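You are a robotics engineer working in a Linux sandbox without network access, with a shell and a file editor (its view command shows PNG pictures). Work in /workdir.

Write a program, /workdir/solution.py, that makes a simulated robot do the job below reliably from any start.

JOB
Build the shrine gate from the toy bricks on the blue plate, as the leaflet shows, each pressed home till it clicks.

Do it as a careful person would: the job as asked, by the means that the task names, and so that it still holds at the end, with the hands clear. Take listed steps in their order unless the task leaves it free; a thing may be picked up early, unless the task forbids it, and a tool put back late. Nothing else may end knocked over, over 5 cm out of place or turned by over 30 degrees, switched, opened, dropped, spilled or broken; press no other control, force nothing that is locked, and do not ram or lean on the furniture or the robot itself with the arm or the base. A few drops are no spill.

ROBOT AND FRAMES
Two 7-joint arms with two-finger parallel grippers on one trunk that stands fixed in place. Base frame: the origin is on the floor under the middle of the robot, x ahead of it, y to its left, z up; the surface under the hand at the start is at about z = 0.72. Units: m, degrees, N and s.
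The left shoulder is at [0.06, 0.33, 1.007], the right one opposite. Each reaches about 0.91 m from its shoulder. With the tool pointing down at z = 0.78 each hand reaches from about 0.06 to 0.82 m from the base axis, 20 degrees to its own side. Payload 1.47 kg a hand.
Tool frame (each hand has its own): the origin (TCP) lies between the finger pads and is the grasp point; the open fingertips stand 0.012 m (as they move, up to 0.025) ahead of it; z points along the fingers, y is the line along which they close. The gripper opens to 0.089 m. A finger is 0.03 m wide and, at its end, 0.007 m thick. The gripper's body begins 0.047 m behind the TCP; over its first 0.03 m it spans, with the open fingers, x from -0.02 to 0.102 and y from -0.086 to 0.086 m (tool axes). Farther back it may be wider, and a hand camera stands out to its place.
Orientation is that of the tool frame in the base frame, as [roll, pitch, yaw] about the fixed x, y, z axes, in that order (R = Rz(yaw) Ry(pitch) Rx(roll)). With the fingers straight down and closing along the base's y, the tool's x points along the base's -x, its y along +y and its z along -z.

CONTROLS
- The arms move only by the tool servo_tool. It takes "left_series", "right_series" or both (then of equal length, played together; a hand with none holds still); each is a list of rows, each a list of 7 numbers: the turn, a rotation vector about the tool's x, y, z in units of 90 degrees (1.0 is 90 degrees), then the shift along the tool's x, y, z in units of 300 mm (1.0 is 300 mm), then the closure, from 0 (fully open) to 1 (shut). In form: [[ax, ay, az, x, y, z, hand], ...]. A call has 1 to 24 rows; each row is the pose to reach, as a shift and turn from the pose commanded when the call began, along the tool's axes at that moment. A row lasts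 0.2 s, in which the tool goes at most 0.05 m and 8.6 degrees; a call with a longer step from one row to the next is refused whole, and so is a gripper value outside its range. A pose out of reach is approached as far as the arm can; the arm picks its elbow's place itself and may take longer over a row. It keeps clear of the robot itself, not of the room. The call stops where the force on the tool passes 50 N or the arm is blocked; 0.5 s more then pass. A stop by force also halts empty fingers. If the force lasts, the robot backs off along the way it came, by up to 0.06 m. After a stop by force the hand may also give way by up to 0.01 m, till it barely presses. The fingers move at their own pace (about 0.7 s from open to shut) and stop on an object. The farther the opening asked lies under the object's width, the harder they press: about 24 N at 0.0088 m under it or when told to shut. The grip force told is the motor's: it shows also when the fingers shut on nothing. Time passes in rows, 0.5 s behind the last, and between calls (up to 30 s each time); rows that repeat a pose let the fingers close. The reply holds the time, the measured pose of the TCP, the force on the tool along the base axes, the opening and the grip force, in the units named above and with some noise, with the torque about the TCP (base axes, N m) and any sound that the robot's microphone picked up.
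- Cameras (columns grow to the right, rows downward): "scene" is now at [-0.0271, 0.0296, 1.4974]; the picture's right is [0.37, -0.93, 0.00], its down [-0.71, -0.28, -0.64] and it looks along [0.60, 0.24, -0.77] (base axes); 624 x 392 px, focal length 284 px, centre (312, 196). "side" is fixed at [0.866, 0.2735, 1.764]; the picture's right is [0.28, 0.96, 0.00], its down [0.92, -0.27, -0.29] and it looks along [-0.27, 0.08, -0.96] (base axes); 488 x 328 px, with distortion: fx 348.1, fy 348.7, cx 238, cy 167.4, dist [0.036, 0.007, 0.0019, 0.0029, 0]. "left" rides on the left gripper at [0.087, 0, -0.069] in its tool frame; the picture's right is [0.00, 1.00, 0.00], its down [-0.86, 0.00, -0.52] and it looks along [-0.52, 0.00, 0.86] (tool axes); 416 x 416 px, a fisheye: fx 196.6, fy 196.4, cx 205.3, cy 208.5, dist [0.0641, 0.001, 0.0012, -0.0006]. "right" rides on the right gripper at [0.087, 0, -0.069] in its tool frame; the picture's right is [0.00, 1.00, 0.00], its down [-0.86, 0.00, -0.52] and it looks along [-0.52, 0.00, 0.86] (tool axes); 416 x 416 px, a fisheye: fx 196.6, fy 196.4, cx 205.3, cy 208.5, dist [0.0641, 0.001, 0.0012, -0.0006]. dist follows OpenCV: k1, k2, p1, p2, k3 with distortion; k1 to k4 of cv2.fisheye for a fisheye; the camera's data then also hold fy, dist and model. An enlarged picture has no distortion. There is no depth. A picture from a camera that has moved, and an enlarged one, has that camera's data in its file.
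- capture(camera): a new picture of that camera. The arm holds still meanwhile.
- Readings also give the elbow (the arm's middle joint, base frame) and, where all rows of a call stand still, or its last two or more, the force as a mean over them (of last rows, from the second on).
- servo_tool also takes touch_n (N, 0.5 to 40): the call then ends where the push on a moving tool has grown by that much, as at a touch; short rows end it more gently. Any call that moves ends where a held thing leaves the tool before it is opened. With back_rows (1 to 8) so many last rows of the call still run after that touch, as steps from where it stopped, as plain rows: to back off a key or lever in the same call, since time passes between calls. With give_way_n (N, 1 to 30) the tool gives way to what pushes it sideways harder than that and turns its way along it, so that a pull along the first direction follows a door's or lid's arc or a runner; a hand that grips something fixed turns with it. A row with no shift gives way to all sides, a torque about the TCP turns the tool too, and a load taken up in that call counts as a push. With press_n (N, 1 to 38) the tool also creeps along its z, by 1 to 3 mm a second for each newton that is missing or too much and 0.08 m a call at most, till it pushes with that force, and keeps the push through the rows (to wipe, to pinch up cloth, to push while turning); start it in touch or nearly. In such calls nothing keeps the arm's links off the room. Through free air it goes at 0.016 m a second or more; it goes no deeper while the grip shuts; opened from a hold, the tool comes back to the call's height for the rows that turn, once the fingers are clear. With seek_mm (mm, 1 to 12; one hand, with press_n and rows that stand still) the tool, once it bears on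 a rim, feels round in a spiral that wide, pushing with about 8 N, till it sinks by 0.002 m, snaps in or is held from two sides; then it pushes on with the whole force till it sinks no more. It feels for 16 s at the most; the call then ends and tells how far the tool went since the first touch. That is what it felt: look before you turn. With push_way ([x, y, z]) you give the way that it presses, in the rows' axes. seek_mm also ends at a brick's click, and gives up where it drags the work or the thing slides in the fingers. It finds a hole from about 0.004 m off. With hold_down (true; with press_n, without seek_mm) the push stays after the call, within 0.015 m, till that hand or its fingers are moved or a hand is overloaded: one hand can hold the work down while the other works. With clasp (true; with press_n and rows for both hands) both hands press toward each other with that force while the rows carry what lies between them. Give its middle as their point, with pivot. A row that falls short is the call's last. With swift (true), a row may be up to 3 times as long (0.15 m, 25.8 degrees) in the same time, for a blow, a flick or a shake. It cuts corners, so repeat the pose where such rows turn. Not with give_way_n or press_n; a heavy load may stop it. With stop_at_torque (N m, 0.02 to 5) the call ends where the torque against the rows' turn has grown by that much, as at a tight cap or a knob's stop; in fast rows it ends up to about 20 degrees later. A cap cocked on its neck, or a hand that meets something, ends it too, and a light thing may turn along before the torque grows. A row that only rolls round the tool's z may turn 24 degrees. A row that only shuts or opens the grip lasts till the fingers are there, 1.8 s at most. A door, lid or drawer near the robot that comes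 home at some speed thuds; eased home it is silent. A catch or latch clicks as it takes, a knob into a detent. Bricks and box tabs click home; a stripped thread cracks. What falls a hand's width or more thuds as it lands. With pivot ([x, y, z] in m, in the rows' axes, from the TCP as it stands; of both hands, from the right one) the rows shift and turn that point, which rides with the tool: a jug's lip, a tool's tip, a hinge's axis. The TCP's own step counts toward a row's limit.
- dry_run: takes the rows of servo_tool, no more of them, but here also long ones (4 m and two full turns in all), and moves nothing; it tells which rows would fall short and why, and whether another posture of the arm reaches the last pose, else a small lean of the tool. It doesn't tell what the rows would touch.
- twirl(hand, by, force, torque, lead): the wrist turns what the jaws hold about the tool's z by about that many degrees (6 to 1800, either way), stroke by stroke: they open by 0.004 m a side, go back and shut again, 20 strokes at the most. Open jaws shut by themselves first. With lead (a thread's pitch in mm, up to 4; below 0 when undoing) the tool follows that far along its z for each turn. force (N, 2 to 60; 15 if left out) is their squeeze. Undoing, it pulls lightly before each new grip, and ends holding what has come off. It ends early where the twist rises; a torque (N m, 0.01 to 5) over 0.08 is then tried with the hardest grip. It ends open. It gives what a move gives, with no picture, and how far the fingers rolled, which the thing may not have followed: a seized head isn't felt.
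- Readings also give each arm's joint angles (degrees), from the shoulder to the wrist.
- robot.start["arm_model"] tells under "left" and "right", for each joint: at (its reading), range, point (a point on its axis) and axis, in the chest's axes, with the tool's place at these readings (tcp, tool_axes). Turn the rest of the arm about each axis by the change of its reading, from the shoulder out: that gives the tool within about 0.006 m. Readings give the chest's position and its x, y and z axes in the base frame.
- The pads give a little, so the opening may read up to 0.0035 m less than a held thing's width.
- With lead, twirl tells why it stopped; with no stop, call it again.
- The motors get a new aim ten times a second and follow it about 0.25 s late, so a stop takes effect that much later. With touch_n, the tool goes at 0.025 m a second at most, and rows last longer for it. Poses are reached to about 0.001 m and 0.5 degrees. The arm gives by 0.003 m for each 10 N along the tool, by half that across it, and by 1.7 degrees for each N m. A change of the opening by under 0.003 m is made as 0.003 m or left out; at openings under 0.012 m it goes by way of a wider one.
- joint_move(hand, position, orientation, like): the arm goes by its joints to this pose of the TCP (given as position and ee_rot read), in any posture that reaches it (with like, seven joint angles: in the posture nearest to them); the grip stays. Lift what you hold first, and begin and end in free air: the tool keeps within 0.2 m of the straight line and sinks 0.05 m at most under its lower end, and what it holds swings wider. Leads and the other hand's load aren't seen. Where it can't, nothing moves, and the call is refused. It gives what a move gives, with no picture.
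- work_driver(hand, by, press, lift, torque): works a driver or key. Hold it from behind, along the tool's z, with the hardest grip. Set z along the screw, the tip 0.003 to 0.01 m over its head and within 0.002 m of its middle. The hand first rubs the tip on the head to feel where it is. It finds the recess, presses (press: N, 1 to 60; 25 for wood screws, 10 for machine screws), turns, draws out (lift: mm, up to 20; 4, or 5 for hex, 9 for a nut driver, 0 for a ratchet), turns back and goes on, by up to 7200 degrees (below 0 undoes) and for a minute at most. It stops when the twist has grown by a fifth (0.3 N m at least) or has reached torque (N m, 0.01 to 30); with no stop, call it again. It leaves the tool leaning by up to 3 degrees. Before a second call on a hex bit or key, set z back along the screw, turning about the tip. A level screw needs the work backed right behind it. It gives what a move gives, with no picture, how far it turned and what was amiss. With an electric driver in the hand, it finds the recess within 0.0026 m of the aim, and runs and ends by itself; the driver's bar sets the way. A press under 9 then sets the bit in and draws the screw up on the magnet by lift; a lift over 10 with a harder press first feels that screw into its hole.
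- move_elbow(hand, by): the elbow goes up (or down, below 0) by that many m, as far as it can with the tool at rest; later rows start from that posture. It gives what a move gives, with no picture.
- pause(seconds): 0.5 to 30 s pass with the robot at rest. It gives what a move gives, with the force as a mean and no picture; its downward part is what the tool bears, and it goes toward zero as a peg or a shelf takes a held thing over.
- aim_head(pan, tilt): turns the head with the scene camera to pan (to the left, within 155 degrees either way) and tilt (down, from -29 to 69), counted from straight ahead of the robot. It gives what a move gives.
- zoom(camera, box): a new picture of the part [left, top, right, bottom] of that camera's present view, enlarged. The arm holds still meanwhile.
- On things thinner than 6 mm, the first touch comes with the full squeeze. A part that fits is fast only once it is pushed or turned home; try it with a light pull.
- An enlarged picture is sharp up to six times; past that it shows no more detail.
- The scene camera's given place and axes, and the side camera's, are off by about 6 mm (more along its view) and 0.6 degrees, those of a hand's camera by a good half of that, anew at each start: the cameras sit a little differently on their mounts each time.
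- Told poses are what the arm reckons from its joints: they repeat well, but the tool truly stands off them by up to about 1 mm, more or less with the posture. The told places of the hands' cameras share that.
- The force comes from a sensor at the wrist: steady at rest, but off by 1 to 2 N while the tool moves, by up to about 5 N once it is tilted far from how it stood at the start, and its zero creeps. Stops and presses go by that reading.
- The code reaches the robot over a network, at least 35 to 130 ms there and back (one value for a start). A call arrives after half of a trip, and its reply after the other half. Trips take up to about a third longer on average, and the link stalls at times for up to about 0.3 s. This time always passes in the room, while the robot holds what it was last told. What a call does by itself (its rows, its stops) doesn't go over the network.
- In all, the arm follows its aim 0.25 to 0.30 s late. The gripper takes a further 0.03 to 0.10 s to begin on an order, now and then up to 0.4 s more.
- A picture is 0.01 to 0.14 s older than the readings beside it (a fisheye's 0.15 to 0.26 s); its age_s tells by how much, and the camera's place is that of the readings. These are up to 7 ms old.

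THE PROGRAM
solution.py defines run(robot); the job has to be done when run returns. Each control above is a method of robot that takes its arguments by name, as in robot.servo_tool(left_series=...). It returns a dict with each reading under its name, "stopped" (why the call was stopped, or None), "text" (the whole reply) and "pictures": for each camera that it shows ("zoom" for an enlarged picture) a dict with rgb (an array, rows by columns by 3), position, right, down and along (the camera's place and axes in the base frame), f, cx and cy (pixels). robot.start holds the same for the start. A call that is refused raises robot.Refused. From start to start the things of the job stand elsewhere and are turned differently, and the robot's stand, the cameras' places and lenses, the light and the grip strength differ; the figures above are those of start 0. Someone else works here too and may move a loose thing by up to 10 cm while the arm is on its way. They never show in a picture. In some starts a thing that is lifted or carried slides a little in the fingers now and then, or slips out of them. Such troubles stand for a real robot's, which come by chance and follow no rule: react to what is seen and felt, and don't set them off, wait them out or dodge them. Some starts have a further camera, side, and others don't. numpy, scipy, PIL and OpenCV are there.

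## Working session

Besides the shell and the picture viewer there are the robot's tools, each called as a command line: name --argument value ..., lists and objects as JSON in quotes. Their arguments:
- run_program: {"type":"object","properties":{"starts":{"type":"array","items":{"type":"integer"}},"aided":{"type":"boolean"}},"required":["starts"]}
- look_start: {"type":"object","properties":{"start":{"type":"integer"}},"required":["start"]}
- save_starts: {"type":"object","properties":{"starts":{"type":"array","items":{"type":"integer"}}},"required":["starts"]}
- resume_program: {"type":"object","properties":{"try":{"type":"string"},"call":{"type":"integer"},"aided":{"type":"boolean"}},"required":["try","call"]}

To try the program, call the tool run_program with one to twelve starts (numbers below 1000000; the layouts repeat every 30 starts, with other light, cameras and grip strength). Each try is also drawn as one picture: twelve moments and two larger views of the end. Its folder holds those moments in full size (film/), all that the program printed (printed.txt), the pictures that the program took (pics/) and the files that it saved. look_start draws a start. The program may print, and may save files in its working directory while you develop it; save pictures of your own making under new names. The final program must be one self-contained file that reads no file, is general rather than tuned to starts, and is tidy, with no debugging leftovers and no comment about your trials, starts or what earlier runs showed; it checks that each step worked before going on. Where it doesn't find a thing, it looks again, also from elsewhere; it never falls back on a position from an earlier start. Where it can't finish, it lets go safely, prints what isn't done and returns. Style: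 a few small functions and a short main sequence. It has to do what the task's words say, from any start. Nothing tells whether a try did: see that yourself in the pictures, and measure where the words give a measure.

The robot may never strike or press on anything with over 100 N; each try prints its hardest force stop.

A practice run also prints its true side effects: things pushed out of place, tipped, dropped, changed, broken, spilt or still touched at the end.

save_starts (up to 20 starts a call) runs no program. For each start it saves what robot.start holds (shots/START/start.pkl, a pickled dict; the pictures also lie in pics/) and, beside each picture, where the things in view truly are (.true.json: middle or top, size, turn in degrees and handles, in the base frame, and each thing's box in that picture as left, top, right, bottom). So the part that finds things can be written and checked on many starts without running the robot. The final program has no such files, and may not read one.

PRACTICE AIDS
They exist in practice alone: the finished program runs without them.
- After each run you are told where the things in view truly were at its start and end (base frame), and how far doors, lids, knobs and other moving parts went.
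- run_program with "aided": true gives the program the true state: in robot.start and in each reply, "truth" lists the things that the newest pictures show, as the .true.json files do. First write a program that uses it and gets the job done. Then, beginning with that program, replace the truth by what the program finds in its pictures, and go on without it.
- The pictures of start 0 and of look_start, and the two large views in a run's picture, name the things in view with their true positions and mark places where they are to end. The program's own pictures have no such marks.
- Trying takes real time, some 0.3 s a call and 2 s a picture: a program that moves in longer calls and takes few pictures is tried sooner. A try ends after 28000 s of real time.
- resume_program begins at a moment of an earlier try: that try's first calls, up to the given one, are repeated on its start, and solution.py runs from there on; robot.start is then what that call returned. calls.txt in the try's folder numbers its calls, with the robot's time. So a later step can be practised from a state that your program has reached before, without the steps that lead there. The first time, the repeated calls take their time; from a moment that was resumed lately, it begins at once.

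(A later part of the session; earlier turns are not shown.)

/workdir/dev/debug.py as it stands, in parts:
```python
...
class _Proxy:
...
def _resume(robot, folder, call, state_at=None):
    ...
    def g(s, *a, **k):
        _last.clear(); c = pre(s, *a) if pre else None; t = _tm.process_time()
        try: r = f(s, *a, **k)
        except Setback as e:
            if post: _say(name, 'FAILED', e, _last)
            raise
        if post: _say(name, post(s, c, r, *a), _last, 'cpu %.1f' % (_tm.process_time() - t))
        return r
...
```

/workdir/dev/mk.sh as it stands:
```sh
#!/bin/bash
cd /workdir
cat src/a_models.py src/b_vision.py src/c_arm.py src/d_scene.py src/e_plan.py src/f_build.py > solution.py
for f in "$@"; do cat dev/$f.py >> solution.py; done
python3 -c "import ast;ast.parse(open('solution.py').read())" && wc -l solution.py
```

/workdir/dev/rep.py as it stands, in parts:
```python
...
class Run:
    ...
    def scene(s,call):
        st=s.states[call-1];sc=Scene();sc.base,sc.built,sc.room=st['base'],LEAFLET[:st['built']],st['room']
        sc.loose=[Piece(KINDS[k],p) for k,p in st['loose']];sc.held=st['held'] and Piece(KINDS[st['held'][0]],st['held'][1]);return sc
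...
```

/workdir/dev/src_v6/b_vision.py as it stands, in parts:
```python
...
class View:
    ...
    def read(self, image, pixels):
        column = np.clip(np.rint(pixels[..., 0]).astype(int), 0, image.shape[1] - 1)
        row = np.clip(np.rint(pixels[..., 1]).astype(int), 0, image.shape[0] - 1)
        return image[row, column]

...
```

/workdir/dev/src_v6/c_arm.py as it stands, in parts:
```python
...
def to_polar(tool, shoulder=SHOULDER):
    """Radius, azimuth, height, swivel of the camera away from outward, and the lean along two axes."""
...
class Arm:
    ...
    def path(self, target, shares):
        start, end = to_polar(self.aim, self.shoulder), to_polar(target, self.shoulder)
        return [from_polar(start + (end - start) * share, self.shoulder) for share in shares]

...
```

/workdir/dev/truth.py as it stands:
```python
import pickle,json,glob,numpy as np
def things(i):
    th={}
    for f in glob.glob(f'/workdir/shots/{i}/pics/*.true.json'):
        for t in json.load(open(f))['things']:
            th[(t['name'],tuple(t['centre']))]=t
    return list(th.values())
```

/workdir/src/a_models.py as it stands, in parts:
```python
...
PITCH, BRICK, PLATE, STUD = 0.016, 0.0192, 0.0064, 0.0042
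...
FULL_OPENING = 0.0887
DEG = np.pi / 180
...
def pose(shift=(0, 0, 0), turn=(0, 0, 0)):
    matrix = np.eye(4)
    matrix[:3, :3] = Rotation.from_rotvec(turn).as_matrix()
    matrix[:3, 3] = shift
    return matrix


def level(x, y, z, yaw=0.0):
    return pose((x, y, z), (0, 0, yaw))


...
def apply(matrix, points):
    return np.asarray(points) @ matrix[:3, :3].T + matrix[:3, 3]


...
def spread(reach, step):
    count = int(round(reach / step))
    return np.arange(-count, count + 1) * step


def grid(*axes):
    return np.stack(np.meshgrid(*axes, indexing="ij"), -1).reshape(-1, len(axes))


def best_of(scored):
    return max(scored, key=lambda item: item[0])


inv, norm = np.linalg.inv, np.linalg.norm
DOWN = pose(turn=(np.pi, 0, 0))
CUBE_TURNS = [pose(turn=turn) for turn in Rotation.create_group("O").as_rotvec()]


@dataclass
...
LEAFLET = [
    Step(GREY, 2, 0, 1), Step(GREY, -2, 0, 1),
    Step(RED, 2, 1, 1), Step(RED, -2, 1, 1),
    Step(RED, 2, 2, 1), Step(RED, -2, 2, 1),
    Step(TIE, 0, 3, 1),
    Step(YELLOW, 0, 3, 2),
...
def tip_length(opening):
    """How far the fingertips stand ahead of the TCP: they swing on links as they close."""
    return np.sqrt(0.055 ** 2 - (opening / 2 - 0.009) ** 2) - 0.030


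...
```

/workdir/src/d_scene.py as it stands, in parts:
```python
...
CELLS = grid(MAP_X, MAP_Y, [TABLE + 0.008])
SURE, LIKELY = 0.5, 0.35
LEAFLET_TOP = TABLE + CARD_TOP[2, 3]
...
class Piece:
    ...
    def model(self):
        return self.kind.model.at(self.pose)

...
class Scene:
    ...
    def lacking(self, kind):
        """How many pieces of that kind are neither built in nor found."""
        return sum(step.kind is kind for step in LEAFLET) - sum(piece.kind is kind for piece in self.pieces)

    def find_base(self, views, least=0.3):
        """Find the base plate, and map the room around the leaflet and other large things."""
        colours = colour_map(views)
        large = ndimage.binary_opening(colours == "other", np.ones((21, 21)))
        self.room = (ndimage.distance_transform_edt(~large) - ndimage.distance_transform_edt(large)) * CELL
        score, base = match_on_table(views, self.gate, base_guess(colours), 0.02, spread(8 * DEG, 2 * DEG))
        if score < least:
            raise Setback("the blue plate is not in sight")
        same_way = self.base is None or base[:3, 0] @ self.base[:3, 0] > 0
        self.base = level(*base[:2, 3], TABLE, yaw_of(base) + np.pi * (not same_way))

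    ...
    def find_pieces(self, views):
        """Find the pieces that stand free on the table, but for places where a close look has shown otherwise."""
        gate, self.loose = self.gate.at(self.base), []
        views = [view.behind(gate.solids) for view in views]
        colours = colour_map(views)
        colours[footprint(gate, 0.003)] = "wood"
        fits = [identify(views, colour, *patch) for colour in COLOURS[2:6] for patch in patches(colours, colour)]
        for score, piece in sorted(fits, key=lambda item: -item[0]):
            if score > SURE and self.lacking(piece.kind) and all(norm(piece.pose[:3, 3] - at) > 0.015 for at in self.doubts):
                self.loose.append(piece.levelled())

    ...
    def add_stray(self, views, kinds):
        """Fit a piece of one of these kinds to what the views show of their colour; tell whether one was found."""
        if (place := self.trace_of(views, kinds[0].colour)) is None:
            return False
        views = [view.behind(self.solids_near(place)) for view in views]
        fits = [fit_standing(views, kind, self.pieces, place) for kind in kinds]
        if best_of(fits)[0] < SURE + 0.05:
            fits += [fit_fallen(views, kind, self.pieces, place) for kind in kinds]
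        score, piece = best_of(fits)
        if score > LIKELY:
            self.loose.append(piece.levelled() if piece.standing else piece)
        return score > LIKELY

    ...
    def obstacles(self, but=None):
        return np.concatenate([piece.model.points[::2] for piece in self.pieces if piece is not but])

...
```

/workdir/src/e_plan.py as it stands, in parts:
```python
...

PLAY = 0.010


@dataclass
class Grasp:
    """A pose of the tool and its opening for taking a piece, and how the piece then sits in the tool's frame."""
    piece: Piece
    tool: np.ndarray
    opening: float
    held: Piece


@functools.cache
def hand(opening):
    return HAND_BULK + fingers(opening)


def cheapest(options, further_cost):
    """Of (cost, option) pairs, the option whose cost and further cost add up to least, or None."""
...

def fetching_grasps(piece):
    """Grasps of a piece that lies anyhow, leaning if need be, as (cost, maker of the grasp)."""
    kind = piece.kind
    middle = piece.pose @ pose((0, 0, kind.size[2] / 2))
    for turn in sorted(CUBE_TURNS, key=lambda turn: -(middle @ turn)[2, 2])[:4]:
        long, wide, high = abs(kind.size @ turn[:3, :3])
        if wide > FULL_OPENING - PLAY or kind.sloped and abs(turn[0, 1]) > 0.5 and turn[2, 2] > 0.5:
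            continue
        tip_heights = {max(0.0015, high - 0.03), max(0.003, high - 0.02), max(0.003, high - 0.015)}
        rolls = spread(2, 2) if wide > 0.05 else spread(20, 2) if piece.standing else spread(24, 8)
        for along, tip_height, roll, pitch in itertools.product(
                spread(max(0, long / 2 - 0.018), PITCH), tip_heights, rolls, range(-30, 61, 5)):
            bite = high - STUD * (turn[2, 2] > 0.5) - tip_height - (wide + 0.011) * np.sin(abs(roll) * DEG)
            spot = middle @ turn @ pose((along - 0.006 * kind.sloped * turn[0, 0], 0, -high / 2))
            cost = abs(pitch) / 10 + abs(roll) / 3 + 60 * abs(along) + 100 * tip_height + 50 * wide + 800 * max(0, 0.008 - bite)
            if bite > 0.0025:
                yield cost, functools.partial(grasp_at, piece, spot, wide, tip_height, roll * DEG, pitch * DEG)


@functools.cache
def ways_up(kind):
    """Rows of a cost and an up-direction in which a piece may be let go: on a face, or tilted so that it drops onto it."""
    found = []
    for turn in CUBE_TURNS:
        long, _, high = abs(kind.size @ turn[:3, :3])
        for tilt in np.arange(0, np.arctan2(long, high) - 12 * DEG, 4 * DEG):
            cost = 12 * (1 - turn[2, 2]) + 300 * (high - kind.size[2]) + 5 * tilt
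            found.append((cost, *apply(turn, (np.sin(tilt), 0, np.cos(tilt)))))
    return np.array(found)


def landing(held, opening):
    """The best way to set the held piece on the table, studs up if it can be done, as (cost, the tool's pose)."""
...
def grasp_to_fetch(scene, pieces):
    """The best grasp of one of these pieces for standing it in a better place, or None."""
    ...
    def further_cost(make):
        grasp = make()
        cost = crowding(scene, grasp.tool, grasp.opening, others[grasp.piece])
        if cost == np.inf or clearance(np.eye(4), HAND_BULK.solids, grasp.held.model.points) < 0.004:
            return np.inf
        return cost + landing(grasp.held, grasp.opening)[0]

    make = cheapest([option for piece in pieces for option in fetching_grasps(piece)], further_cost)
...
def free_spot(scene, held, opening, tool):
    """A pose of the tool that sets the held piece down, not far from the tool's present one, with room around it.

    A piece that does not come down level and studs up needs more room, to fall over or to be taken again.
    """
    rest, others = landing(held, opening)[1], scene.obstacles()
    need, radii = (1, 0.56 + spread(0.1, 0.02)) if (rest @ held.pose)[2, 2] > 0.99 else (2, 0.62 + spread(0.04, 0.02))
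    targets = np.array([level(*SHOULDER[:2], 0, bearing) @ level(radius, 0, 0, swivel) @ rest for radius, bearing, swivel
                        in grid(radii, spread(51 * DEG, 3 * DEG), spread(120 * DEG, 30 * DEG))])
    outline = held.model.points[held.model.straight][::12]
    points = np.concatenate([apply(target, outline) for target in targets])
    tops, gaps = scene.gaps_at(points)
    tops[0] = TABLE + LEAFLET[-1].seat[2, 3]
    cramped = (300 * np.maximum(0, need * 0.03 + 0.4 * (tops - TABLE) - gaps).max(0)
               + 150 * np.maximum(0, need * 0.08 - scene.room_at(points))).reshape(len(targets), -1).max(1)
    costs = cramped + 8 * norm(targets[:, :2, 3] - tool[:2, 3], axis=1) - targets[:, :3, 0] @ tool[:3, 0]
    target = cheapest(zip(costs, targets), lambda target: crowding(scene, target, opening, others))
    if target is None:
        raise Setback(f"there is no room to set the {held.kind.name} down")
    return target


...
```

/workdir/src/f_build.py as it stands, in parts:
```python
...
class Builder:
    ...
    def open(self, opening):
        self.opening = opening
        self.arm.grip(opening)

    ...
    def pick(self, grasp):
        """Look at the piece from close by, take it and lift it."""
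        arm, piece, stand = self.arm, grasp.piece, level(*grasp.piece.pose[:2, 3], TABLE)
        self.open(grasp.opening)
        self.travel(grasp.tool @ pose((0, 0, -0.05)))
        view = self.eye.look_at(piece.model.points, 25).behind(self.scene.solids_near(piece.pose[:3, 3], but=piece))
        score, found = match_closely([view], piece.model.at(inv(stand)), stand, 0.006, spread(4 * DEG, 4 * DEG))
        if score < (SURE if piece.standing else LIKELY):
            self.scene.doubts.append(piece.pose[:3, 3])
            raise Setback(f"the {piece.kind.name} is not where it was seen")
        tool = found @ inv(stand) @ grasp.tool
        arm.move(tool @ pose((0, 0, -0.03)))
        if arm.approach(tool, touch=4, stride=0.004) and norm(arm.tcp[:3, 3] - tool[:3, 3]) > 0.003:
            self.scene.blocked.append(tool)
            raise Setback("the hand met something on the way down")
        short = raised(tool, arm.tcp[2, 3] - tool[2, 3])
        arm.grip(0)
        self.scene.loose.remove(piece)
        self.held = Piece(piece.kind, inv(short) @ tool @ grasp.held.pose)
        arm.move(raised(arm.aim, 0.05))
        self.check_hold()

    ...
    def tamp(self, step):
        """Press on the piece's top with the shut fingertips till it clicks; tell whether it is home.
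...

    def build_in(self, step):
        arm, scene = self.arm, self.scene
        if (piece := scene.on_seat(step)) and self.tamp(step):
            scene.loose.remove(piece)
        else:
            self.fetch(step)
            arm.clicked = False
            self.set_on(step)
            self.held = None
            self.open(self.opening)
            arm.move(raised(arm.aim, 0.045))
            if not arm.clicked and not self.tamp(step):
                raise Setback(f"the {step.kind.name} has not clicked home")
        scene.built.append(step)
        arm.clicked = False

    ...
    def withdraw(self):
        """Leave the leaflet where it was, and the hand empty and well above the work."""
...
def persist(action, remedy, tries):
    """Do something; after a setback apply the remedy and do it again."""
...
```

```bash
cd /workdir; cp -r src dev/src_v7; cat > /tmp/ed1.py <<'EOF'
import sys; sys.path.insert(0,'dev'); from sub import *
sub(E, """        rolls = spread(2, 2) if wide > 0.05 else spread(20, 2) if piece.standing else spread(24, 8)
        for along, tip_height, roll, pitch in itertools.product(
                spread(max(0, long / 2 - 0.018), PITCH), tip_heights, rolls, range(-30, 61, 5)):
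""", """        rolls = spread(2, 2) if wide > 0.05 else spread(20, 2) if piece.standing else spread(24, 8)
        pitches = np.arange(-35, 61, 5) - np.arcsin((middle @ turn)[2, 0]) / DEG
        for along, tip_height, roll, pitch in itertools.product(
                spread(max(0, long / 2 - 0.018), PITCH), tip_heights, rolls, pitches[abs(pitches) < 65]):
""")
sub(E, """    \"\"\"Rows of a cost and an up-direction in which a piece may be let go: on a face, or tilted so that it drops onto it.\"\"\"
    found = []
    for turn in CUBE_TURNS:
        long, _, high = abs(kind.size @ turn[:3, :3])
        for tilt in np.arange(0, np.arctan2(long, high) - 12 * DEG, 4 * DEG):
""", """    \"\"\"Rows of a cost and an up-direction in which a piece may be let go: on a face, or tilted so that it drops onto it.

    A slope does not stay on its thin end, but it drops back onto its underside from a steep tilt toward that end.
    \"\"\"
    found = []
    for turn in (turn for turn in CUBE_TURNS if not kind.sloped or turn[0, 2] > -0.5):
        long, _, high = abs(kind.size @ turn[:3, :3])
        margin = 2 * DEG if kind.sloped and turn[2, 2] - turn[0, 0] > 1.5 else 12 * DEG
        for tilt in np.arange(0, np.arctan2(long, high) - margin, 4 * DEG):
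""")
sub(D, """SURE, LIKELY = 0.5, 0.35""", """CERTAIN, SURE, LIKELY = 0.63, 0.5, 0.35""")
sub(D, """    def find_base(self, views, least=0.3):""", """    def doubted(self, piece):
        \"\"\"Whether a close look has cast doubt on a piece at that place before.\"\"\"
        return any(norm(piece.pose[:3, 3] - place) < 0.015 for place in self.doubts)

    def find_base(self, views, least=0.3):""")
sub(D, """self.lacking(piece.kind) and all(norm(piece.pose[:3, 3] - at) > 0.015 for at in self.doubts):""", """self.lacking(piece.kind) and not self.doubted(piece):""")
sub(D, """        if best_of(fits)[0] < SURE + 0.05:""", """        if best_of(fits)[0] < CERTAIN:""")
sub(F, """        if score < (SURE if piece.standing else LIKELY):""", """        if score < (LIKELY if not piece.standing else SURE if self.scene.doubted(piece) else CERTAIN):""")
EOF
python3 /tmp/ed1.py; dev/mk.sh; cat dev/t3.py | head -20; grep -n "PICK\|fallen\|DROP\|Setback" runs/045_start252/dbg.txt | sed -n 1,60p | cut -c1-200
```

```text
1402 solution.py
import sys,pickle,time;sys.path.insert(0,'dev')
exec(''.join(open(f'src/{f}.py').read() for f in ('a_models','b_vision','c_arm','d_scene','e_plan')))
from truth import things
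np.set_printoptions(precision=2,suppress=True,linewidth=170)
def mk(l,mount=np.eye(4),w=0.0887):
    M=np.eye(4);M[:3,:3]=l[4];M[:3,3]=l[3]
    return View(l[1],mount,(GRIPPER_BODY+fingers(w)).at(M).solids)
NAMES={'grey two':GREY,'red two-by-two':RED,'yellow':YELLOW,'building plate':TIE,'eight brick':LINTEL,'four':RIDGE,'slop':SLOPE}
def compare(loose,T):
    out=[];used=set()
    for t in T:
        k=[v for n,v in NAMES.items() if n in t['name']]
        if not k: continue
        c=[(norm(p.pose[:2,3]-t['centre'][:2]),p) for p in loose]
        d,p=min(c,key=lambda a:a[0])
        if d>0.015 or p.kind is not k[0]: out.append(f"MISS {t['name']} {t['centre']} ({p.kind.name} {d:.3f})");continue
        used.add(id(p));sy=p.kind.symmetry
        out.append(f"{d*1e3:.1f}/{wrap(sy*(yaw_of(p.pose)-t['yaw']*DEG))/sy/DEG:.0f}")
    out+=[f'EXTRA {p.kind.name} {p.pose[:2,3]}' for p in loose if id(p) not in used]
    return ' '.join(out)
6:[22 46s] PICK grey2x2brick(0.753,0.585,56) polar [736.65  20.08 747.51  35.73   5.84  -8.12] open 0.042
14:[35 96s] PICK red2x8brick(0.789,0.173,52) polar [743.09 -12.54 749.05  64.84  18.1   -8.5 ] open 0.042
22:[48 123s] PICK black2x3slope(0.813,0.499,83) polar [764.91  12.05 753.87  71.33   6.16 -12.69] open 0.042
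30:[62 152s] PICK grey2x2brick(0.574,0.560,54) polar [562.76  24.13 750.67  29.59   0.     0.  ] open 0.042
48:[86 188s] PICK grey2x2brick(0.705,0.032,-177) polar [710.58 -24.8  750.67  28.17  -0.    -0.  ] open 0.042
66:[110 224s] PICK red2x2brick(0.590,0.310,89) polar [530.74  -2.14 750.67   1.59   0.     0.  ] open 0.042
84:[134 262s] PICK red2x2brick(0.744,0.475,92) polar [698.93  11.94 750.67 -10.21   0.     0.  ] open 0.042
102:[161 304s] PICK red2x2brick(0.658,0.538,113) polar [633.26  19.16 750.67   3.88   0.     0.  ] open 0.042
120:[187 344s] PICK red2x2brick(0.525,0.299,65) polar [465.61  -3.87 750.67 -21.53   0.     0.  ] open 0.042
127:DROP 5 202 over the gate [28.6   1.98]
128:Setback: the red 2x2 brick is not in the fingers.
135:fallen 222 red2x2brick(0.806,0.323,z0.736,up[-1.    0.   -0.01]) 72
139:[222 410s] PICK red2x2brick(0.806,0.323,z0.736,up[-1.    0.   -0.01]) polar [730.38  -0.48 749.12  -3.07  -1.01 -15.47] open 0.042
150:[252 491s] PICK red2x2brick(0.562,0.137,58) polar [537.87 -21.   750.67 -11.31   0.     0.  ] open 0.042
168:[276 544s] PICK red2x8plate(0.479,0.089,79) polar [483.36 -29.9  744.67 -71.11   0.     0.  ] open 0.042
188:[304 587s] PICK yellow2x2brick(0.544,0.415,89) polar [491.9    9.97 750.67  79.45   0.     0.  ] open 0.042
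206:[331 631s] PICK red2x2brick(0.589,0.648,90) polar [618.62  30.93 750.67 -30.69   0.     0.  ] open 0.042
224:[357 672s] PICK red2x2brick(0.422,0.782,170) polar [580.83  51.39 750.67  28.71  -0.    -0.  ] open 0.042
231:DROP 9 371 tilted
232:Setback: the red 2x2 brick is not in the fingers.
239:fallen 390 black2x3slope(0.576,0.756,71) 75
243:[390 733s] PICK red2x2brick(0.483,0.861,-130) polar [680.88  51.46 750.67  -1.    -0.     0.  ] open 0.042
246:Setback: the red 2x2 brick is not where it was seen.
253:fallen 412 red2x2brick(0.483,0.860,52) 56
257:[412 784s] PICK red2x2brick(0.483,0.860,52) polar [680.11  51.45 750.67   0.2    0.     0.  ] open 0.042
260:Setback: the red 2x2 brick is not where it was seen.
267:fallen 434 red2x2brick(0.483,0.859,z0.743,up[ 0. -0. -1.]) 78
272:fallen 443 black2x3slope(0.576,0.756,71) 73
276:[443 871s] PICK red2x2brick(0.483,0.859,z0.743,up[ 0. -0. -1.]) polar [678.48  51.34 753.06   0.44  -0.31   5.  ] open 0.042
289:fallen 491 red2x2brick(0.476,0.842,z0.735,up[0. 1. 0.]) 79
294:fallen 500 black2x3slope(0.576,0.756,71) 75
297:[500 999s] PICK red2x2brick(0.476,0.842,z0.735,up[0. 1. 0.]) polar [666.83  51.93 747.41  59.54  -8.36   4.98] open 0.042
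310:fallen 538 black2x3slope(0.576,0.756,71) 75
312:[538 1080s] PICK red2x2brick(0.476,0.844,112) polar [662.89  50.92 750.67 -29.09   0.     0.  ] open 0.042
330:[563 1128s] PICK red2x8brick(0.586,0.033,30) polar [603.92 -29.45 750.67  59.85  -0.    -0.  ] open 0.042
366:[607 1193s] PICK black2x4brick(0.618,0.217,73) polar [568.9  -11.44 750.67 -95.82   0.     0.  ] open 0.042
373:DROP 11 622 over the gate [ 16.15 -28.96]
374:Setback: the black 2x4 brick is not in the fingers.
381:fallen 642 black2x4brick(0.738,0.352,z0.736,up[-0.01 -1.    0.01]) 71
386:[642 1263s] PICK black2x4brick(0.738,0.352,z0.736,up[-0.01 -1.    0.01]) polar [670.93  -1.11 754.1  106.38  40.16   3.09] open 0.0334
397:[674 1352s] PICK black2x4brick(0.640,0.624,18) polar [649.73  26.86 750.67  -8.52   0.     0.  ] open 0.042
417:[704 1414s] PICK black2x3slope(0.680,0.161,-95) polar [641.58 -14.72 748.67 -80.38   0.     0.  ] open 0.042
435:[732 1461s] PICK black2x3slope(0.576,0.756,71) polar [664.65  39.28 748.67  31.49   0.     0.  ] open 0.042
442:DROP 13 746 over the gate [16.06 17.29]
443:Setback: the black 2x3 slope is not in the fingers.
450:fallen 766 black2x3slope(0.635,0.290,z0.744,up[ 0.    0.02 -1.  ]) 69
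454:[766 1521s] PICK black2x3slope(0.635,0.290,z0.744,up[ 0.    0.02 -1.  ]) polar [577.4   -5.35 756.68 -82.31  24.92   2.43] open 0.042
465:[806 1616s] PICK black2x3slope(0.680,0.149,133) polar [640.52 -16.04 748.67 -30.56   0.     0.  ] open 0.042
468:Setback: the black 2x3 slope is not where it was seen.
475:fallen 830 black2x3slope(0.676,0.152,z0.737,up[-0.42 -0.   -0.91]) 76
479:[830 1669s] PICK black2x3slope(0.676,0.152,z0.737,up[-0.42 -0.   -0.91]) polar [648.4  -16.46 746.79 -29.32  -2.56  -4.39] open 0.042
490:[860 1749s] PICK black2x3slope(0.679,0.122,133) polar [648.26 -18.33 748.67 -29.02   0.     0.  ] open 0.042
493:Setback: the black 2x3 slope is not where it was seen.
500:fallen 884 black2x3slope(0.676,0.125,z0.736,up[-0.42  0.   -0.91]) 75
504:[884 1799s] PICK black2x3slope(0.676,0.125,z0.736,up[-0.42  0.   -0.91]) polar [656.17 -18.82 746.54 -29.09  -2.23  -4.4 ] open 0.042
515:[913 1875s] PICK black2x3slope(0.696,0.117,133) polar [665.83 -18.26 748.67 -29.23   0.     0.  ] open 0.042
518:Setback: the black 2x3 slope is not where it was seen.
525:fallen 937 black2x3slope(0.693,0.120,z0.737,up[-0.42  0.   -0.91]) 77
529:[937 1927s] PICK black2x3slope(0.693,0.120,z0.737,up[-0.42  0.   -0.91]) polar [673.79 -18.7  746.89 -28.82  -2.29  -4.47] open 0.042
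542:fallen 977 black2x3slope(0.694,0.119,z0.737,up[-0.43  0.   -0.9 ]) 74
```

```bash
cd /workdir; cat > dev/t40.py <<'EOF'
from rep import *
def overlap(g):
    # area (mm2) of the pad (30 x 22 mm) that lies on the piece's side face
    tip=tip_length(g.opening-PLAY)
    P=grid(spread(0.015,0.001),[0],np.arange(tip-0.03,tip,0.001))
    ins=np.zeros(len(P),bool)
    for pl in g.held.model.solids: ins|=(P@pl[:,:3].T+pl[:,3]).max(1)<0
    return ins.sum()
for name,calls in (('045_start252',(830,884,937,977,766)),):
  R=Run(name)
  for c in calls:
    sc=R.scene(c); ps=[p for p in sc.loose if not p.standing]
    t=time.time(); g=grasp_to_fetch(sc,ps)
    if not g: print(c,'none'); continue
    cost,rest=landing(g.held,g.opening)
    up=(rest@g.held.pose)[2,:3]
    print(c,ps[0].pose[2,:3],'polar',to_polar(g.tool)*[1e3,1/DEG,1e3,1/DEG,1/DEG,1/DEG],'ov',overlap(g),'land',round(cost,1),up,'tilt %.0f lean %.0f'%(np.arccos(up[2])/DEG,np.arccos(-rest[2,2])/DEG),'%.1fs'%(time.time()-t))
    sc.loose.remove(g.piece)
    try: print('   spot',to_polar(free_spot(sc,g.held,g.opening,g.tool))*[1e3,1/DEG,1e3,1/DEG,1/DEG,1/DEG])
    except Setback as e: print(e)
EOF
python3 dev/t40.py; for r in runs/045_*; do echo $r $(grep "^fallen" $r/dbg.txt | grep slope | grep "z0" | head -3 | cut -c1-75); done
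```

```text
830 none
884 none
937 none
977 none
766 none
runs/045_start242 fallen 799 black2x3slope(0.625,0.699,z0.735,up[-0.42 0. -0.91]) 81 fallen 852 black2x3slope(0.619,0.641,z0.736,up[-0.42 0. -0.91]) 68 fallen 912 black2x3slope(0.634,0.628,z0.736,up[-0.42 0. -0.91]) 79
runs/045_start249 fallen 814 black2x3slope(0.689,0.127,z0.736,up[-0.42 -0. -0.91]) 69
runs/045_start252 fallen 766 black2x3slope(0.635,0.290,z0.744,up[ 0. 0.02 -1. ]) 69 fallen 830 black2x3slope(0.676,0.152,z0.737,up[-0.42 -0. -0.91]) 76 fallen 884 black2x3slope(0.676,0.125,z0.736,up[-0.42 0. -0.91]) 75
runs/045_start253
runs/045_start254 fallen 618 black2x3slope(0.820,0.486,z0.743,up[ 1. -0. -0.01]) 67
runs/045_start257 fallen 745 black2x3slope(0.781,0.394,z0.736,up[-0.42 -0. -0.91]) 68 fallen 784 black2x3slope(0.703,0.157,z0.736,up[-0.43 0. -0.9 ]) 68 fallen 960 black2x3slope(0.627,0.425,z0.847,up[-0.48 0.01 -0.88]) 61
runs/045_start258
runs/045_start259 fallen 677 black2x3slope(0.638,0.380,z0.833,up[-0. 0.01 1. ]) 69
runs/045_start262 fallen 640 black2x3slope(0.712,0.484,z0.736,up[-0.42 -0.01 -0.91]) 67 fallen 820 black2x3slope(0.615,0.152,z0.737,up[-0.42 0. -0.91]) 80 fallen 875 black2x3slope(0.663,0.105,z0.737,up[-0.42 0. -0.91]) 74
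runs/045_start263 fallen 768 black2x3slope(0.569,0.144,z0.737,up[-0.42 0. -0.91]) 71 fallen 845 black2x3slope(0.597,0.090,z0.737,up[-0.43 0. -0.9 ]) 76 fallen 896 black2x3slope(0.617,0.082,z0.737,up[-0.42 0.01 -0.91]) 71
```

```bash
cd /workdir; sed -i "s/sc=R.scene(c);/sc=R.scene(c+1);/; s/for name,calls in .*/for name,calls in (('045_start252',(830,884,766)),('045_start242',(799,852)),('045_start249',(814,)),('045_start257',(745,784,960)),('045_start262',(640,820)),('045_start263',(768,)),('045_start254',(618,))):/" dev/t40.py; python3 dev/t40.py
```

```text
830 [-0.42 -0.   -0.91] polar [643.15 -16.2  748.73 -29.57  -9.94 -17.36] ov 435 land 24.0 [ 0. -0. -1.] tilt 180 lean 5 1.8s
   spot [640.   -18.   753.35 -30.     2.54   4.4 ]
884 [-0.42  0.   -0.91] polar [650.89 -18.56 748.44 -29.38  -9.64 -17.53] ov 435 land 24.0 [ 0. -0. -1.] tilt 180 lean 5 1.3s
   spot [660.   -18.   753.32 -30.     2.46   4.27]
766 [ 0.    0.02 -1.  ] polar [579.04  -6.42 748.86  98.97  49.54   6.78] ov 341 land 20.5 [-0.69 -0.72 -0.  ] tilt 90 lean 58 12.8s
   spot [580.   -18.   764.89 -30.    57.83   1.86]
799 [-0.42  0.   -0.91] polar [634.35  32.6  764.12 -11.13   7.84 -40.54] ov 0 land 7.1 [-0.87 -0.    0.5 ] tilt 60 lean 55 1.1s
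   spot [660.    27.   778.15 -90.    55.09   0.  ]
852 [-0.42  0.   -0.91] polar [640.5   27.01 751.06 -87.01  29.96   1.46] ov 307 land 7.8 [-0.87 -0.    0.5 ] tilt 60 lean 65 1.2s
   spot [640.    27.   761.93  30.    32.43 -56.17]
814 [-0.42 -0.   -0.91] polar [669.55 -14.94 766.63  40.83 -34.54   5.16] ov 0 land 7.8 [-0.87 -0.    0.5 ] tilt 60 lean 65 3.1s
   spot [660.   -18.   770.21   0.     0.   -65.02]
745 [-0.42 -0.   -0.91] polar [726.57   5.04 748.17  -3.2   -1.34 -19.96] ov 435 land 24.0 [ 0. -0. -1.] tilt 180 lean 5 1.7s
   spot [660.    21.   753.34 -30.     2.5    4.33]
784 [-0.43  0.   -0.9 ] polar [668.3  -15.06 748.32  -0.31   0.06 -20.  ] ov 434 land 24.0 [ 0. -0. -1.] tilt 180 lean 5 1.5s
   spot [660.   -15.   753.42   0.    -0.     5.37]
960 [-0.48  0.01 -0.88] polar [ 570.86    7.54  870.6  -100.99   29.32   -6.36] ov 163 land 7.5 [-0.83 -0.    0.56] tilt 56 lean 65 10.7s
   spot [640.   -15.   757.92   0.     0.   -65.29]
640 [-0.42 -0.01 -0.91] polar [672.42  13.18 749.6  -24.77  -6.71 -13.43] ov 401 land 24.1 [ 0. -0. -1.] tilt 180 lean 10 1.9s
   spot [660.    42.   754.35 -60.     8.43   4.87]
820 [-0.42  0.   -0.91] polar [594.25 -15.95 753.78  58.18 -25.45  15.89] ov 273 land 7.8 [-0.87  0.    0.5 ] tilt 60 lean 65 3.4s
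   spot [640.   -21.   760.88  60.    56.32 -32.52]
768 [-0.42  0.   -0.91] polar [544.55 -20.04 748.81   0.01   0.2  -20.  ] ov 434 land 24.0 [ 0. -0. -1.] tilt 180 lean 5 3.0s
   spot [580.   -24.   753.37   0.    -0.     5.14]
618 [ 1.   -0.   -0.01] polar [763.23  10.3  765.04  54.99  24.43 -17.41] ov 220 land 2.7 [ 0.34 -0.    0.94] tilt 20 lean 40 1.6s
   spot [580.    24.   755.69  60.   -34.92  20.16]
```

```bash
cd /workdir; cat > /tmp/ed2.py <<'EOF'
import sys; sys.path.insert(0,'dev'); from sub import *
s=open(E).read()
i=s.index('def fetching_grasps'); j=s.index('@functools.cache\ndef ways_up')
s=s[:i]+'''def fetching_grasps(piece):
    """Grasps of a piece that lies anyhow, leaning if need be, as (cost, maker of the grasp)."""
    kind = piece.kind
    turns = CUBE_TURNS + SLANT_TURNS * kind.sloped
    upward = np.array([(piece.pose @ turn)[2, 2] for turn in turns])
    for turn in itertools.compress(turns, np.isclose(upward, upward.max())):
        points = apply(inv(turn), kind.model.points)
        foot = piece.pose @ turn @ pose((*(points.min(0) + points.max(0))[:2] / 2, points[:, 2].min()))
        (long, _, high), wide = np.ptp(points, axis=0), abs(kind.size @ turn[:3, 1])
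        if wide > FULL_OPENING - PLAY or kind.sloped and abs(turn[0, 1]) > 0.5 and turn[2, 2] > 0.5:
            continue
        tip_heights = {max(0.0015, high - 0.03), max(0.003, high - 0.02), max(0.003, high - 0.015)}
        rolls = spread(2, 2) if wide > 0.05 else spread(20, 2) if piece.standing else spread(24, 8)
        for along, tip_height, roll, pitch in itertools.product(
                spread(max(0, long / 2 - 0.02), PITCH), tip_heights, rolls, range(-30, 61, 5)):
            bite = high - STUD * (turn[2, 2] > 0.5) - tip_height - (wide + 0.011) * np.sin(abs(roll) * DEG)
            spot = foot @ pose((along - 0.006 * kind.sloped * turn[0, 0], 0, 0))
            cost = abs(pitch) / 10 + abs(roll) / 3 + 60 * abs(along) + 100 * tip_height + 50 * wide + 800 * max(0, 0.008 - bite)
            if bite > 0.0025:
                yield cost, functools.partial(grasp_at, piece, spot, wide, tip_height, roll * DEG, pitch * DEG)


'''+s[j:]
open(E,'w').write(s)
sub(A, """CUBE_TURNS = [pose(turn=turn) for turn in Rotation.create_group("O").as_rotvec()]
""", """CUBE_TURNS = [pose(turn=turn) for turn in Rotation.create_group("O").as_rotvec()]
SLANT_TURNS = [pose(turn=(0, -155 * DEG, 0)) @ level(0, 0, 0, yaw) for yaw in (0, np.pi)]
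""")
sub(E, """    A piece that does not come down level and studs up needs more room, to fall over or to be taken again.
    \"\"\"
    rest, others = landing(held, opening)[1], scene.obstacles()
    need, radii = (1, 0.56 + spread(0.1, 0.02)) if (rest @ held.pose)[2, 2] > 0.99 else (2, 0.62 + spread(0.04, 0.02))
""", """    A piece that does not come down level and studs up needs more room, to fall over or to be taken again.
    One that stays upside down gets a quarter turn, so that the hand can come at it another way.
    \"\"\"
    rest, others = landing(held, opening)[1], scene.obstacles()
    upright = (rest @ held.pose)[2, 2]
    need, radii = (1, 0.56 + spread(0.1, 0.02)) if upright > 0.99 else (2, 0.62 + spread(0.04, 0.02))
""")
sub(E, """    costs = cramped + 8 * norm(targets[:, :2, 3] - tool[:2, 3], axis=1) - targets[:, :3, 0] @ tool[:3, 0]
""", """    alike = targets[:, :3, 0] @ tool[:3, 0]
    costs = cramped + 8 * norm(targets[:, :2, 3] - tool[:2, 3], axis=1) + (4 * abs(alike) if upright < -0.8 else -alike)
""")
EOF
python3 /tmp/ed2.py; python3 -c "
import numpy as np
P=0.016
for L in (0.032,0.048,0.052,0.064,0.128): print(L, int(round(max(0,L/2-0.018)/P)), int(round(max(0,(L-0.0005)/2-0.02)/P)))
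"; python3 dev/t40.py
```

```text
0.032 0 0
0.048 0 0
0.052 0 0
0.064 1 1
0.128 3 3
830 [-0.42 -0.   -0.91] polar [648.37 -16.46 746.74 -29.32  -2.56  -4.39] ov 538 land 24.2 [ 0. -0. -1.] tilt 180 lean 20 2.5s
   spot [640.   -18.   749.01  60.   -17.32  10.  ]
884 [-0.42  0.   -0.91] polar [656.15 -18.82 746.49 -29.09  -2.23  -4.4 ] ov 538 land 24.2 [ 0. -0. -1.] tilt 180 lean 20 1.8s
   spot [640.   -18.   749.01  60.   -17.32  10.  ]
766 [ 0.    0.02 -1.  ] polar [579.04  -6.42 748.86  98.97  49.57   6.79] ov 341 land 20.5 [-0.69 -0.72 -0.  ] tilt 90 lean 58 11.8s
   spot [580.   -18.   764.9  -30.    57.82   1.85]
799 [-0.42  0.   -0.91] polar [641.76  32.52 754.77  -5.65  13.21 -45.35] ov 103 land 6.8 [-0.87  0.    0.5 ] tilt 60 lean 50 0.7s
   spot [660.    30.   771.92 -90.    50.     0.  ]
852 [-0.42  0.   -0.91] polar [640.33  27.33 749.01 -87.34  29.84   1.28] ov 376 land 7.8 [-0.87 -0.    0.5 ] tilt 60 lean 65 1.2s
   spot [640.    27.   758.5   30.    32.5  -56.29]
814 [-0.42 -0.   -0.91] polar [667.49 -15.85 761.03  53.53 -33.59   3.65] ov 88 land 7.8 [-0.87  0.    0.5 ] tilt 60 lean 65 4.6s
   spot [660.   -21.   761.76  30.    32.5  -56.29]
745 [-0.42 -0.   -0.91] polar [731.19   5.02 747.27  -3.2   -0.78  -9.98] ov 510 land 24.1 [ 0. -0. -1.] tilt nan lean 15 3.3s
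   spot [660.    24.   750.57  60.   -12.99   7.5 ]
784 [-0.43  0.   -0.9 ] polar [674.28 -15.06 746.28  -0.29   0.14  -5.37] ov 538 land 24.2 [ 0. -0. -1.] tilt 180 lean 20 2.2s
   spot [660.   -15.   749.01  90.   -20.    -0.  ]
960 [-0.48  0.01 -0.88] polar [ 571.41    7.82  871.86 -101.29   25.65   -5.78] ov 144 land 7.8 [-0.87 -0.    0.5 ] tilt 60 lean 65 8.4s
   spot [620.   -18.   757.63 -30.   -32.5  -56.29]
640 [-0.42 -0.01 -0.91] polar [677.17  12.99 746.14 -24.62  -2.39  -4.11] ov 538 land 24.2 [ 0. -0. -1.] tilt 180 lean 20 2.4s
   spot [620.    51.   749.01  30.   -10.    17.32]
820 [-0.42  0.   -0.91] polar [592.81 -16.17 750.03  58.4  -25.53  15.81] ov 376 land 7.8 [-0.87  0.    0.5 ] tilt 60 lean 65 3.6s
   spot [640.   -21.   758.5   60.    56.29 -32.5 ]
768 [-0.42  0.   -0.91] polar [559.42 -20.04 749.91   0.09   0.16  24.86] ov 404 land 20.5 [-0.69  0.72 -0.  ] tilt 90 lean 58 2.8s
   spot [620.   -24.   762.51  30.    57.82  -1.85]
618 [ 1.   -0.   -0.01] polar [764.3   10.41 764.57  54.86  20.57 -14.77] ov 250 land 3.1 [0.41 0.   0.91] tilt 24 lean 41 1.6s
   spot [580.    24.   756.23  60.   -35.51  20.5 ]/workdir/dev/t40.py:17: RuntimeWarning: invalid value encountered in arccos
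  print(c,ps[0].pose[2,:3],'polar',to_polar(g.tool)*[1e3,1/DEG,1e3,1/DEG,1/DEG,1/DEG],'ov',overlap(g),'land',round(cost,1),up,'tilt %.0f lean %.0f'%(np.arccos(up[2])/DEG,np.arccos(-rest[2,2])/DEG),'%.1fs'%(time.time()-t))
```

```bash
cd /workdir; cat > /tmp/ed3.py <<'EOF'
import sys; sys.path.insert(0,'dev'); from sub import *
sub(E, """PLAY = 0.010
""", """PLAY = 0.010
PAD = grid(spread(0.014, 0.002), [0], np.arange(0.002, 0.024, 0.002))
""")
sub(E, """    held: Piece

""", '''    held: Piece

    @property
    def purchase(self):
        """The share of a finger's pad that lies on the piece."""
        planes = self.held.model.solids[0]
        return ((PAD @ planes[:, :3].T + planes[:, 3]).max(1) < 0).mean()

''')
sub(E, """        return cost + landing(grasp.held, grasp.opening)[0]
""", """        slippery = 0 if grasp.piece.standing else 30 * max(0, 0.4 - grasp.purchase)
        return cost + slippery + landing(grasp.held, grasp.opening)[0]
""")
EOF
python3 /tmp/ed3.py; python3 dev/t40.py 2>&1 | grep -v spot; cat dev/t11.py | head -40
```

```text
/workdir/dev/t40.py:17: RuntimeWarning: invalid value encountered in arccos
  print(c,ps[0].pose[2,:3],'polar',to_polar(g.tool)*[1e3,1/DEG,1e3,1/DEG,1/DEG,1/DEG],'ov',overlap(g),'land',round(cost,1),up,'tilt %.0f lean %.0f'%(np.arccos(up[2])/DEG,np.arccos(-rest[2,2])/DEG),'%.1fs'%(time.time()-t))
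830 [-0.42 -0.   -0.91] polar [648.37 -16.46 746.74 -29.32  -2.56  -4.39] ov 538 land 24.2 [ 0. -0. -1.] tilt 180 lean 20 2.3s
884 [-0.42  0.   -0.91] polar [656.15 -18.82 746.49 -29.09  -2.23  -4.4 ] ov 538 land 24.2 [ 0. -0. -1.] tilt 180 lean 20 1.7s
766 [ 0.    0.02 -1.  ] polar [579.04  -6.42 748.86  98.97  49.57   6.79] ov 341 land 20.5 [-0.69 -0.72 -0.  ] tilt 90 lean 58 11.9s
799 [-0.42  0.   -0.91] polar [645.46  32.86 751.76  -2.65   6.68 -45.13] ov 210 land 6.8 [-0.87  0.    0.5 ] tilt 60 lean 50 0.7s
852 [-0.42  0.   -0.91] polar [640.33  27.33 749.01 -87.34  29.84   1.28] ov 376 land 7.8 [-0.87 -0.    0.5 ] tilt 60 lean 65 1.3s
814 [-0.42 -0.   -0.91] polar [667.51 -15.85 756.12  53.53 -33.59   3.65] ov 176 land 7.8 [-0.87  0.    0.5 ] tilt 60 lean 65 4.8s
745 [-0.42 -0.   -0.91] polar [731.19   5.02 747.27  -3.2   -0.78  -9.98] ov 510 land 24.1 [ 0. -0. -1.] tilt nan lean 15 3.4s
784 [-0.43  0.   -0.9 ] polar [674.28 -15.06 746.28  -0.29   0.14  -5.37] ov 538 land 24.2 [ 0. -0. -1.] tilt 180 lean 20 2.3s
960 [-0.48  0.01 -0.88] polar [ 571.39    7.76  861.98 -101.23   25.66   -5.75] ov 376 land 7.8 [-0.87 -0.    0.5 ] tilt 60 lean 65 9.5s
640 [-0.42 -0.01 -0.91] polar [677.17  12.99 746.14 -24.62  -2.39  -4.11] ov 538 land 24.2 [ 0. -0. -1.] tilt 180 lean 20 2.5s
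820 [-0.42  0.   -0.91] polar [592.81 -16.17 750.03  58.4  -25.53  15.81] ov 376 land 7.8 [-0.87  0.    0.5 ] tilt 60 lean 65 3.8s
768 [-0.42  0.   -0.91] polar [559.42 -20.04 749.91   0.09   0.16  24.86] ov 404 land 20.5 [-0.69  0.72 -0.  ] tilt 90 lean 58 3.0s
618 [ 1.   -0.   -0.01] polar [763.8   11.15 764.86 -35.98 -11.62 -16.57] ov 371 land 5.2 [ 0.64 -0.    0.77] tilt 40 lean 53 1.9s
import sys;sys.path.insert(0,'dev')
from t3 import *
from multiprocessing import Pool
PU=np.array([1e3,1/DEG,1e3,1/DEG,1/DEG,1/DEG])
def scene_of(i):
    sc=Scene();big=np.zeros((len(MAP_X),len(MAP_Y)),bool)
    for t in things(i):
        M=level(*t['centre'][:2],TABLE,t['yaw']*DEG);k=[v for n,v in NAMES.items() if n in t['name']]
        if 'blue' in t['name']: sc.base=M
        elif k: sc.loose.append(Piece(k[0],M))
        else: big|=(abs(apply(inv(M),CELLS)[:,:2])<np.array(t['size'][:2])/2).all(1).reshape(big.shape)
    sc.room=(ndimage.distance_transform_edt(~big)-ndimage.distance_transform_edt(big))*CELL
    return sc
def f(i):
    sc=scene_of(i);out=[];t0=time.process_time();minroom=1
    awk=[p for p in sc.loose if shut_out(sc,p)]
    for n,step in enumerate(LEAFLET):
        for _ in range(14):
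            wanted=[p for p in sc.loose if p.kind is step.kind]
            g=grasp_to_fetch(sc,[p for p in sc.loose if p in awk])
            if not g:
                g=grasp_to_build(sc,wanted,step)
                if g: break
                nb=[p for p in sc.loose if p not in wanted and any(clearance(o.pose,o.kind.model.solids,p.model.points)<0.025 for o in wanted)]
                g=grasp_to_fetch(sc,wanted) or grasp_to_fetch(sc,nb)
            if not g: return i,out,'FAIL',step.kind.name
            sc.loose.remove(g.piece);T=free_spot(sc,g.held,g.opening,g.tool);P=Piece(g.piece.kind,T@g.held.pose)
            sc.loose.append(P.levelled());a,b=to_polar(g.tool)*PU,to_polar(T)*PU
            out.append(f"{n}:{g.piece.kind.name.split()[1]} r{a[0]:.0f} roll{abs(np.degrees(np.arcsin(g.tool[2,1]))):.0f} p{abs(np.degrees(np.arcsin(g.tool[2,0]))):.0f}>{b[0]:.0f}"+(f" t{t:.0f}" if (t:=np.degrees(np.arccos(min(1,P.pose[2,2]))))>1 else ''))
        else: return i,out,'LOOP'
        minroom=min(minroom,sc.room_at(apply(g.tool,hand(g.opening).points)).min())
        sc.loose.remove(g.piece);sc.built.append(step)
    return i,'; '.join(out),round(minroom*1e3),round(time.process_time()-t0)
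if __name__=='__main__':
    with Pool(2) as p:
        for r in p.imap(f,range(30)): print(*r,flush=True)
```

```bash
cd /workdir; grep -h "^tamp" runs/03[3-9]_*/printed.txt runs/04*/printed.txt 2>/dev/null | awk '{print $2, $4, $7}' | sort | uniq -c; grep -l "^tamp.*False$" runs/*/dbg.txt | head -30; grep -h "^tamp.*False$" runs/*/dbg.txt
```

```text
     21 10 True True
      2 12 False False
      1 13 True False
      1 13 True True
      1 3 True True
runs/023_start9/dbg.txt
runs/024_start13/dbg.txt
runs/025_start109/dbg.txt
runs/030_start130/dbg.txt
runs/045_start249/dbg.txt
runs/045_start257/dbg.txt
tamp 3 178 False clicks False False
tamp 10 398 True clicks False False
tamp 11 634 False clicks False False
tamp 10 439 True clicks False False
tamp 13 1013 True clicks False False
tamp 12 940 False clicks False False
tamp 12 1216 False clicks False False
```

```bash
cd /workdir; cat > /tmp/ed4.py <<'EOF'
import sys; sys.path.insert(0,'dev'); from sub import *
sub(F, """    def build_in(self, step):
        arm, scene = self.arm, self.scene
""", """    def build_in(self, step):
        \"\"\"Put in one piece. It is home when it clicks, or is felt to be down; a slope, as low upside down, has to click.\"\"\"
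        arm, scene = self.arm, self.scene
""")
sub(F, """            if not arm.clicked and not self.tamp(step):
""", """            home = arm.clicked or self.tamp(step)
            if not home or step.kind.sloped and not arm.clicked:
""")
EOF
python3 /tmp/ed4.py
cat > dev/x_slope.py <<'EOF'

def _run(robot):
    cands = [('runs/045_start252', 830), ('runs/045_start242', 799), ('runs/045_start263', 768), ('runs/045_start262', 820), ('runs/045_start249', 814)]
    def gap(c):
        r = _pk.load(open(f'/workdir/{c[0]}/log.pkl', 'rb'))[1][c[1] - 1][2]
        return abs(r.get('time', 0) - robot.start['time'])
    folder, call = min(cands, key=gap)
    print(folder, call)
    b = _resume(robot, folder, call, call + 1)
    b.scene.doubts = []
    b.awkward = [p for p in b.scene.loose if not p.standing]
    b.arm.closure = 0.0; b.opening = FULL_OPENING
    count = [0]
    rel = Builder.relocate
    def bounded(s, pieces):
        if pieces:
            count[0] += 1
            if count[0] > 5: raise SystemError('too many')
        return rel(s, pieces)
    Builder.relocate = bounded
    try:
        for step in LEAFLET[len(b.scene.built):]:
            persist(functools.partial(b.build_in, step), b.recover, 3)
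        print('built')
    except (Setback, SystemError) as e:
        print('stop', e)
    b.withdraw()
EOF
dev/mk.sh debug x_slope
```

```text
1559 solution.py
```

resume_program --try "045_start252" --call 830

```text
start 252: the program ran to its end; ended at 1938 s after 115 calls; force stops 0; side effects: none; picture: runs/046_start252/film.png
truly, at the start (base frame, m): blue base plate middle [0.666, 0.377, 0.725], turned 87.0 degrees; grey two-by-two brick middle [0.753, 0.585, 0.732], turned -125.0 degrees; grey two-by-two brick middle [0.705, 0.032, 0.732], turned -86.0 degrees; red two-by-two brick middle [0.524, 0.298, 0.732], turned -116.0 degrees; red two-by-two brick middle [0.588, 0.647, 0.732], turned -91.0 degrees; red two-by-two brick middle [0.59, 0.31, 0.732], turned -91.0 degrees; red two-by-two brick middle [0.562, 0.137, 0.732], turned -123.0 degrees; red two-by-eight building plate middle [0.478, 0.089, 0.725], turned -101.0 degrees; yellow two-by-two brick middle [0.544, 0.415, 0.732], turned -91.0 degrees; red two-by-two brick middle [0.744, 0.474, 0.732], turned -88.0 degrees; red two-by-two brick middle [0.658, 0.538, 0.732], turned 114.0 degrees; red two-by-eight brick middle [0.789, 0.173, 0.732], turned 52.0 degrees; black two-by-four brick middle [0.617, 0.217, 0.732], turned -107.0 degrees; black two-by-three sloped brick middle [0.68, 0.161, 0.732], turned -95.0 degrees; black two-by-three sloped brick middle [0.812, 0.498, 0.732], turned 84.0 degrees; leaflet middle [0.322, 0.383, 0.853], turned 87.0 degrees
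truly, at the end (base frame, m): blue base plate middle [0.655, 0.361, 0.725], turned 93.0 degrees; grey two-by-two brick middle [0.654, 0.393, 0.738], turned -87.0 degrees; grey two-by-two brick middle [0.656, 0.329, 0.738], turned 3.0 degrees; red two-by-two brick middle [0.656, 0.329, 0.802], turned 3.0 degrees; red two-by-two brick middle [0.653, 0.393, 0.802], turned 3.0 degrees; red two-by-two brick middle [0.653, 0.393, 0.757], turned 3.0 degrees; red two-by-two brick middle [0.656, 0.329, 0.777], turned -177.0 degrees; red two-by-eight building plate middle [0.655, 0.361, 0.789], turned -87.0 degrees; yellow two-by-two brick middle [0.655, 0.361, 0.802], turned -87.0 degrees; red two-by-two brick middle [0.656, 0.329, 0.757], turned -177.0 degrees; red two-by-two brick middle [0.653, 0.393, 0.777], turned -177.0 degrees; red two-by-eight brick middle [0.655, 0.361, 0.821], turned 93.0 degrees; black two-by-four brick middle [0.655, 0.361, 0.841], turned 93.0 degrees; black two-by-three sloped brick middle [0.652, 0.417, 0.841], turned 93.0 degrees; black two-by-three sloped brick middle [0.657, 0.305, 0.841], turned -87.0 degrees; toy mallet middle [0.25, -0.264, 0.859], turned 90.0 degrees
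runs/045_start252 830
Setback: the black 2x3 slope is not where it was seen.
  recover at 859 step 13
fallen 878 black2x3slope(0.652,0.117,z0.736,up[-0.43  0.01 -0.9 ]) 69
built
```

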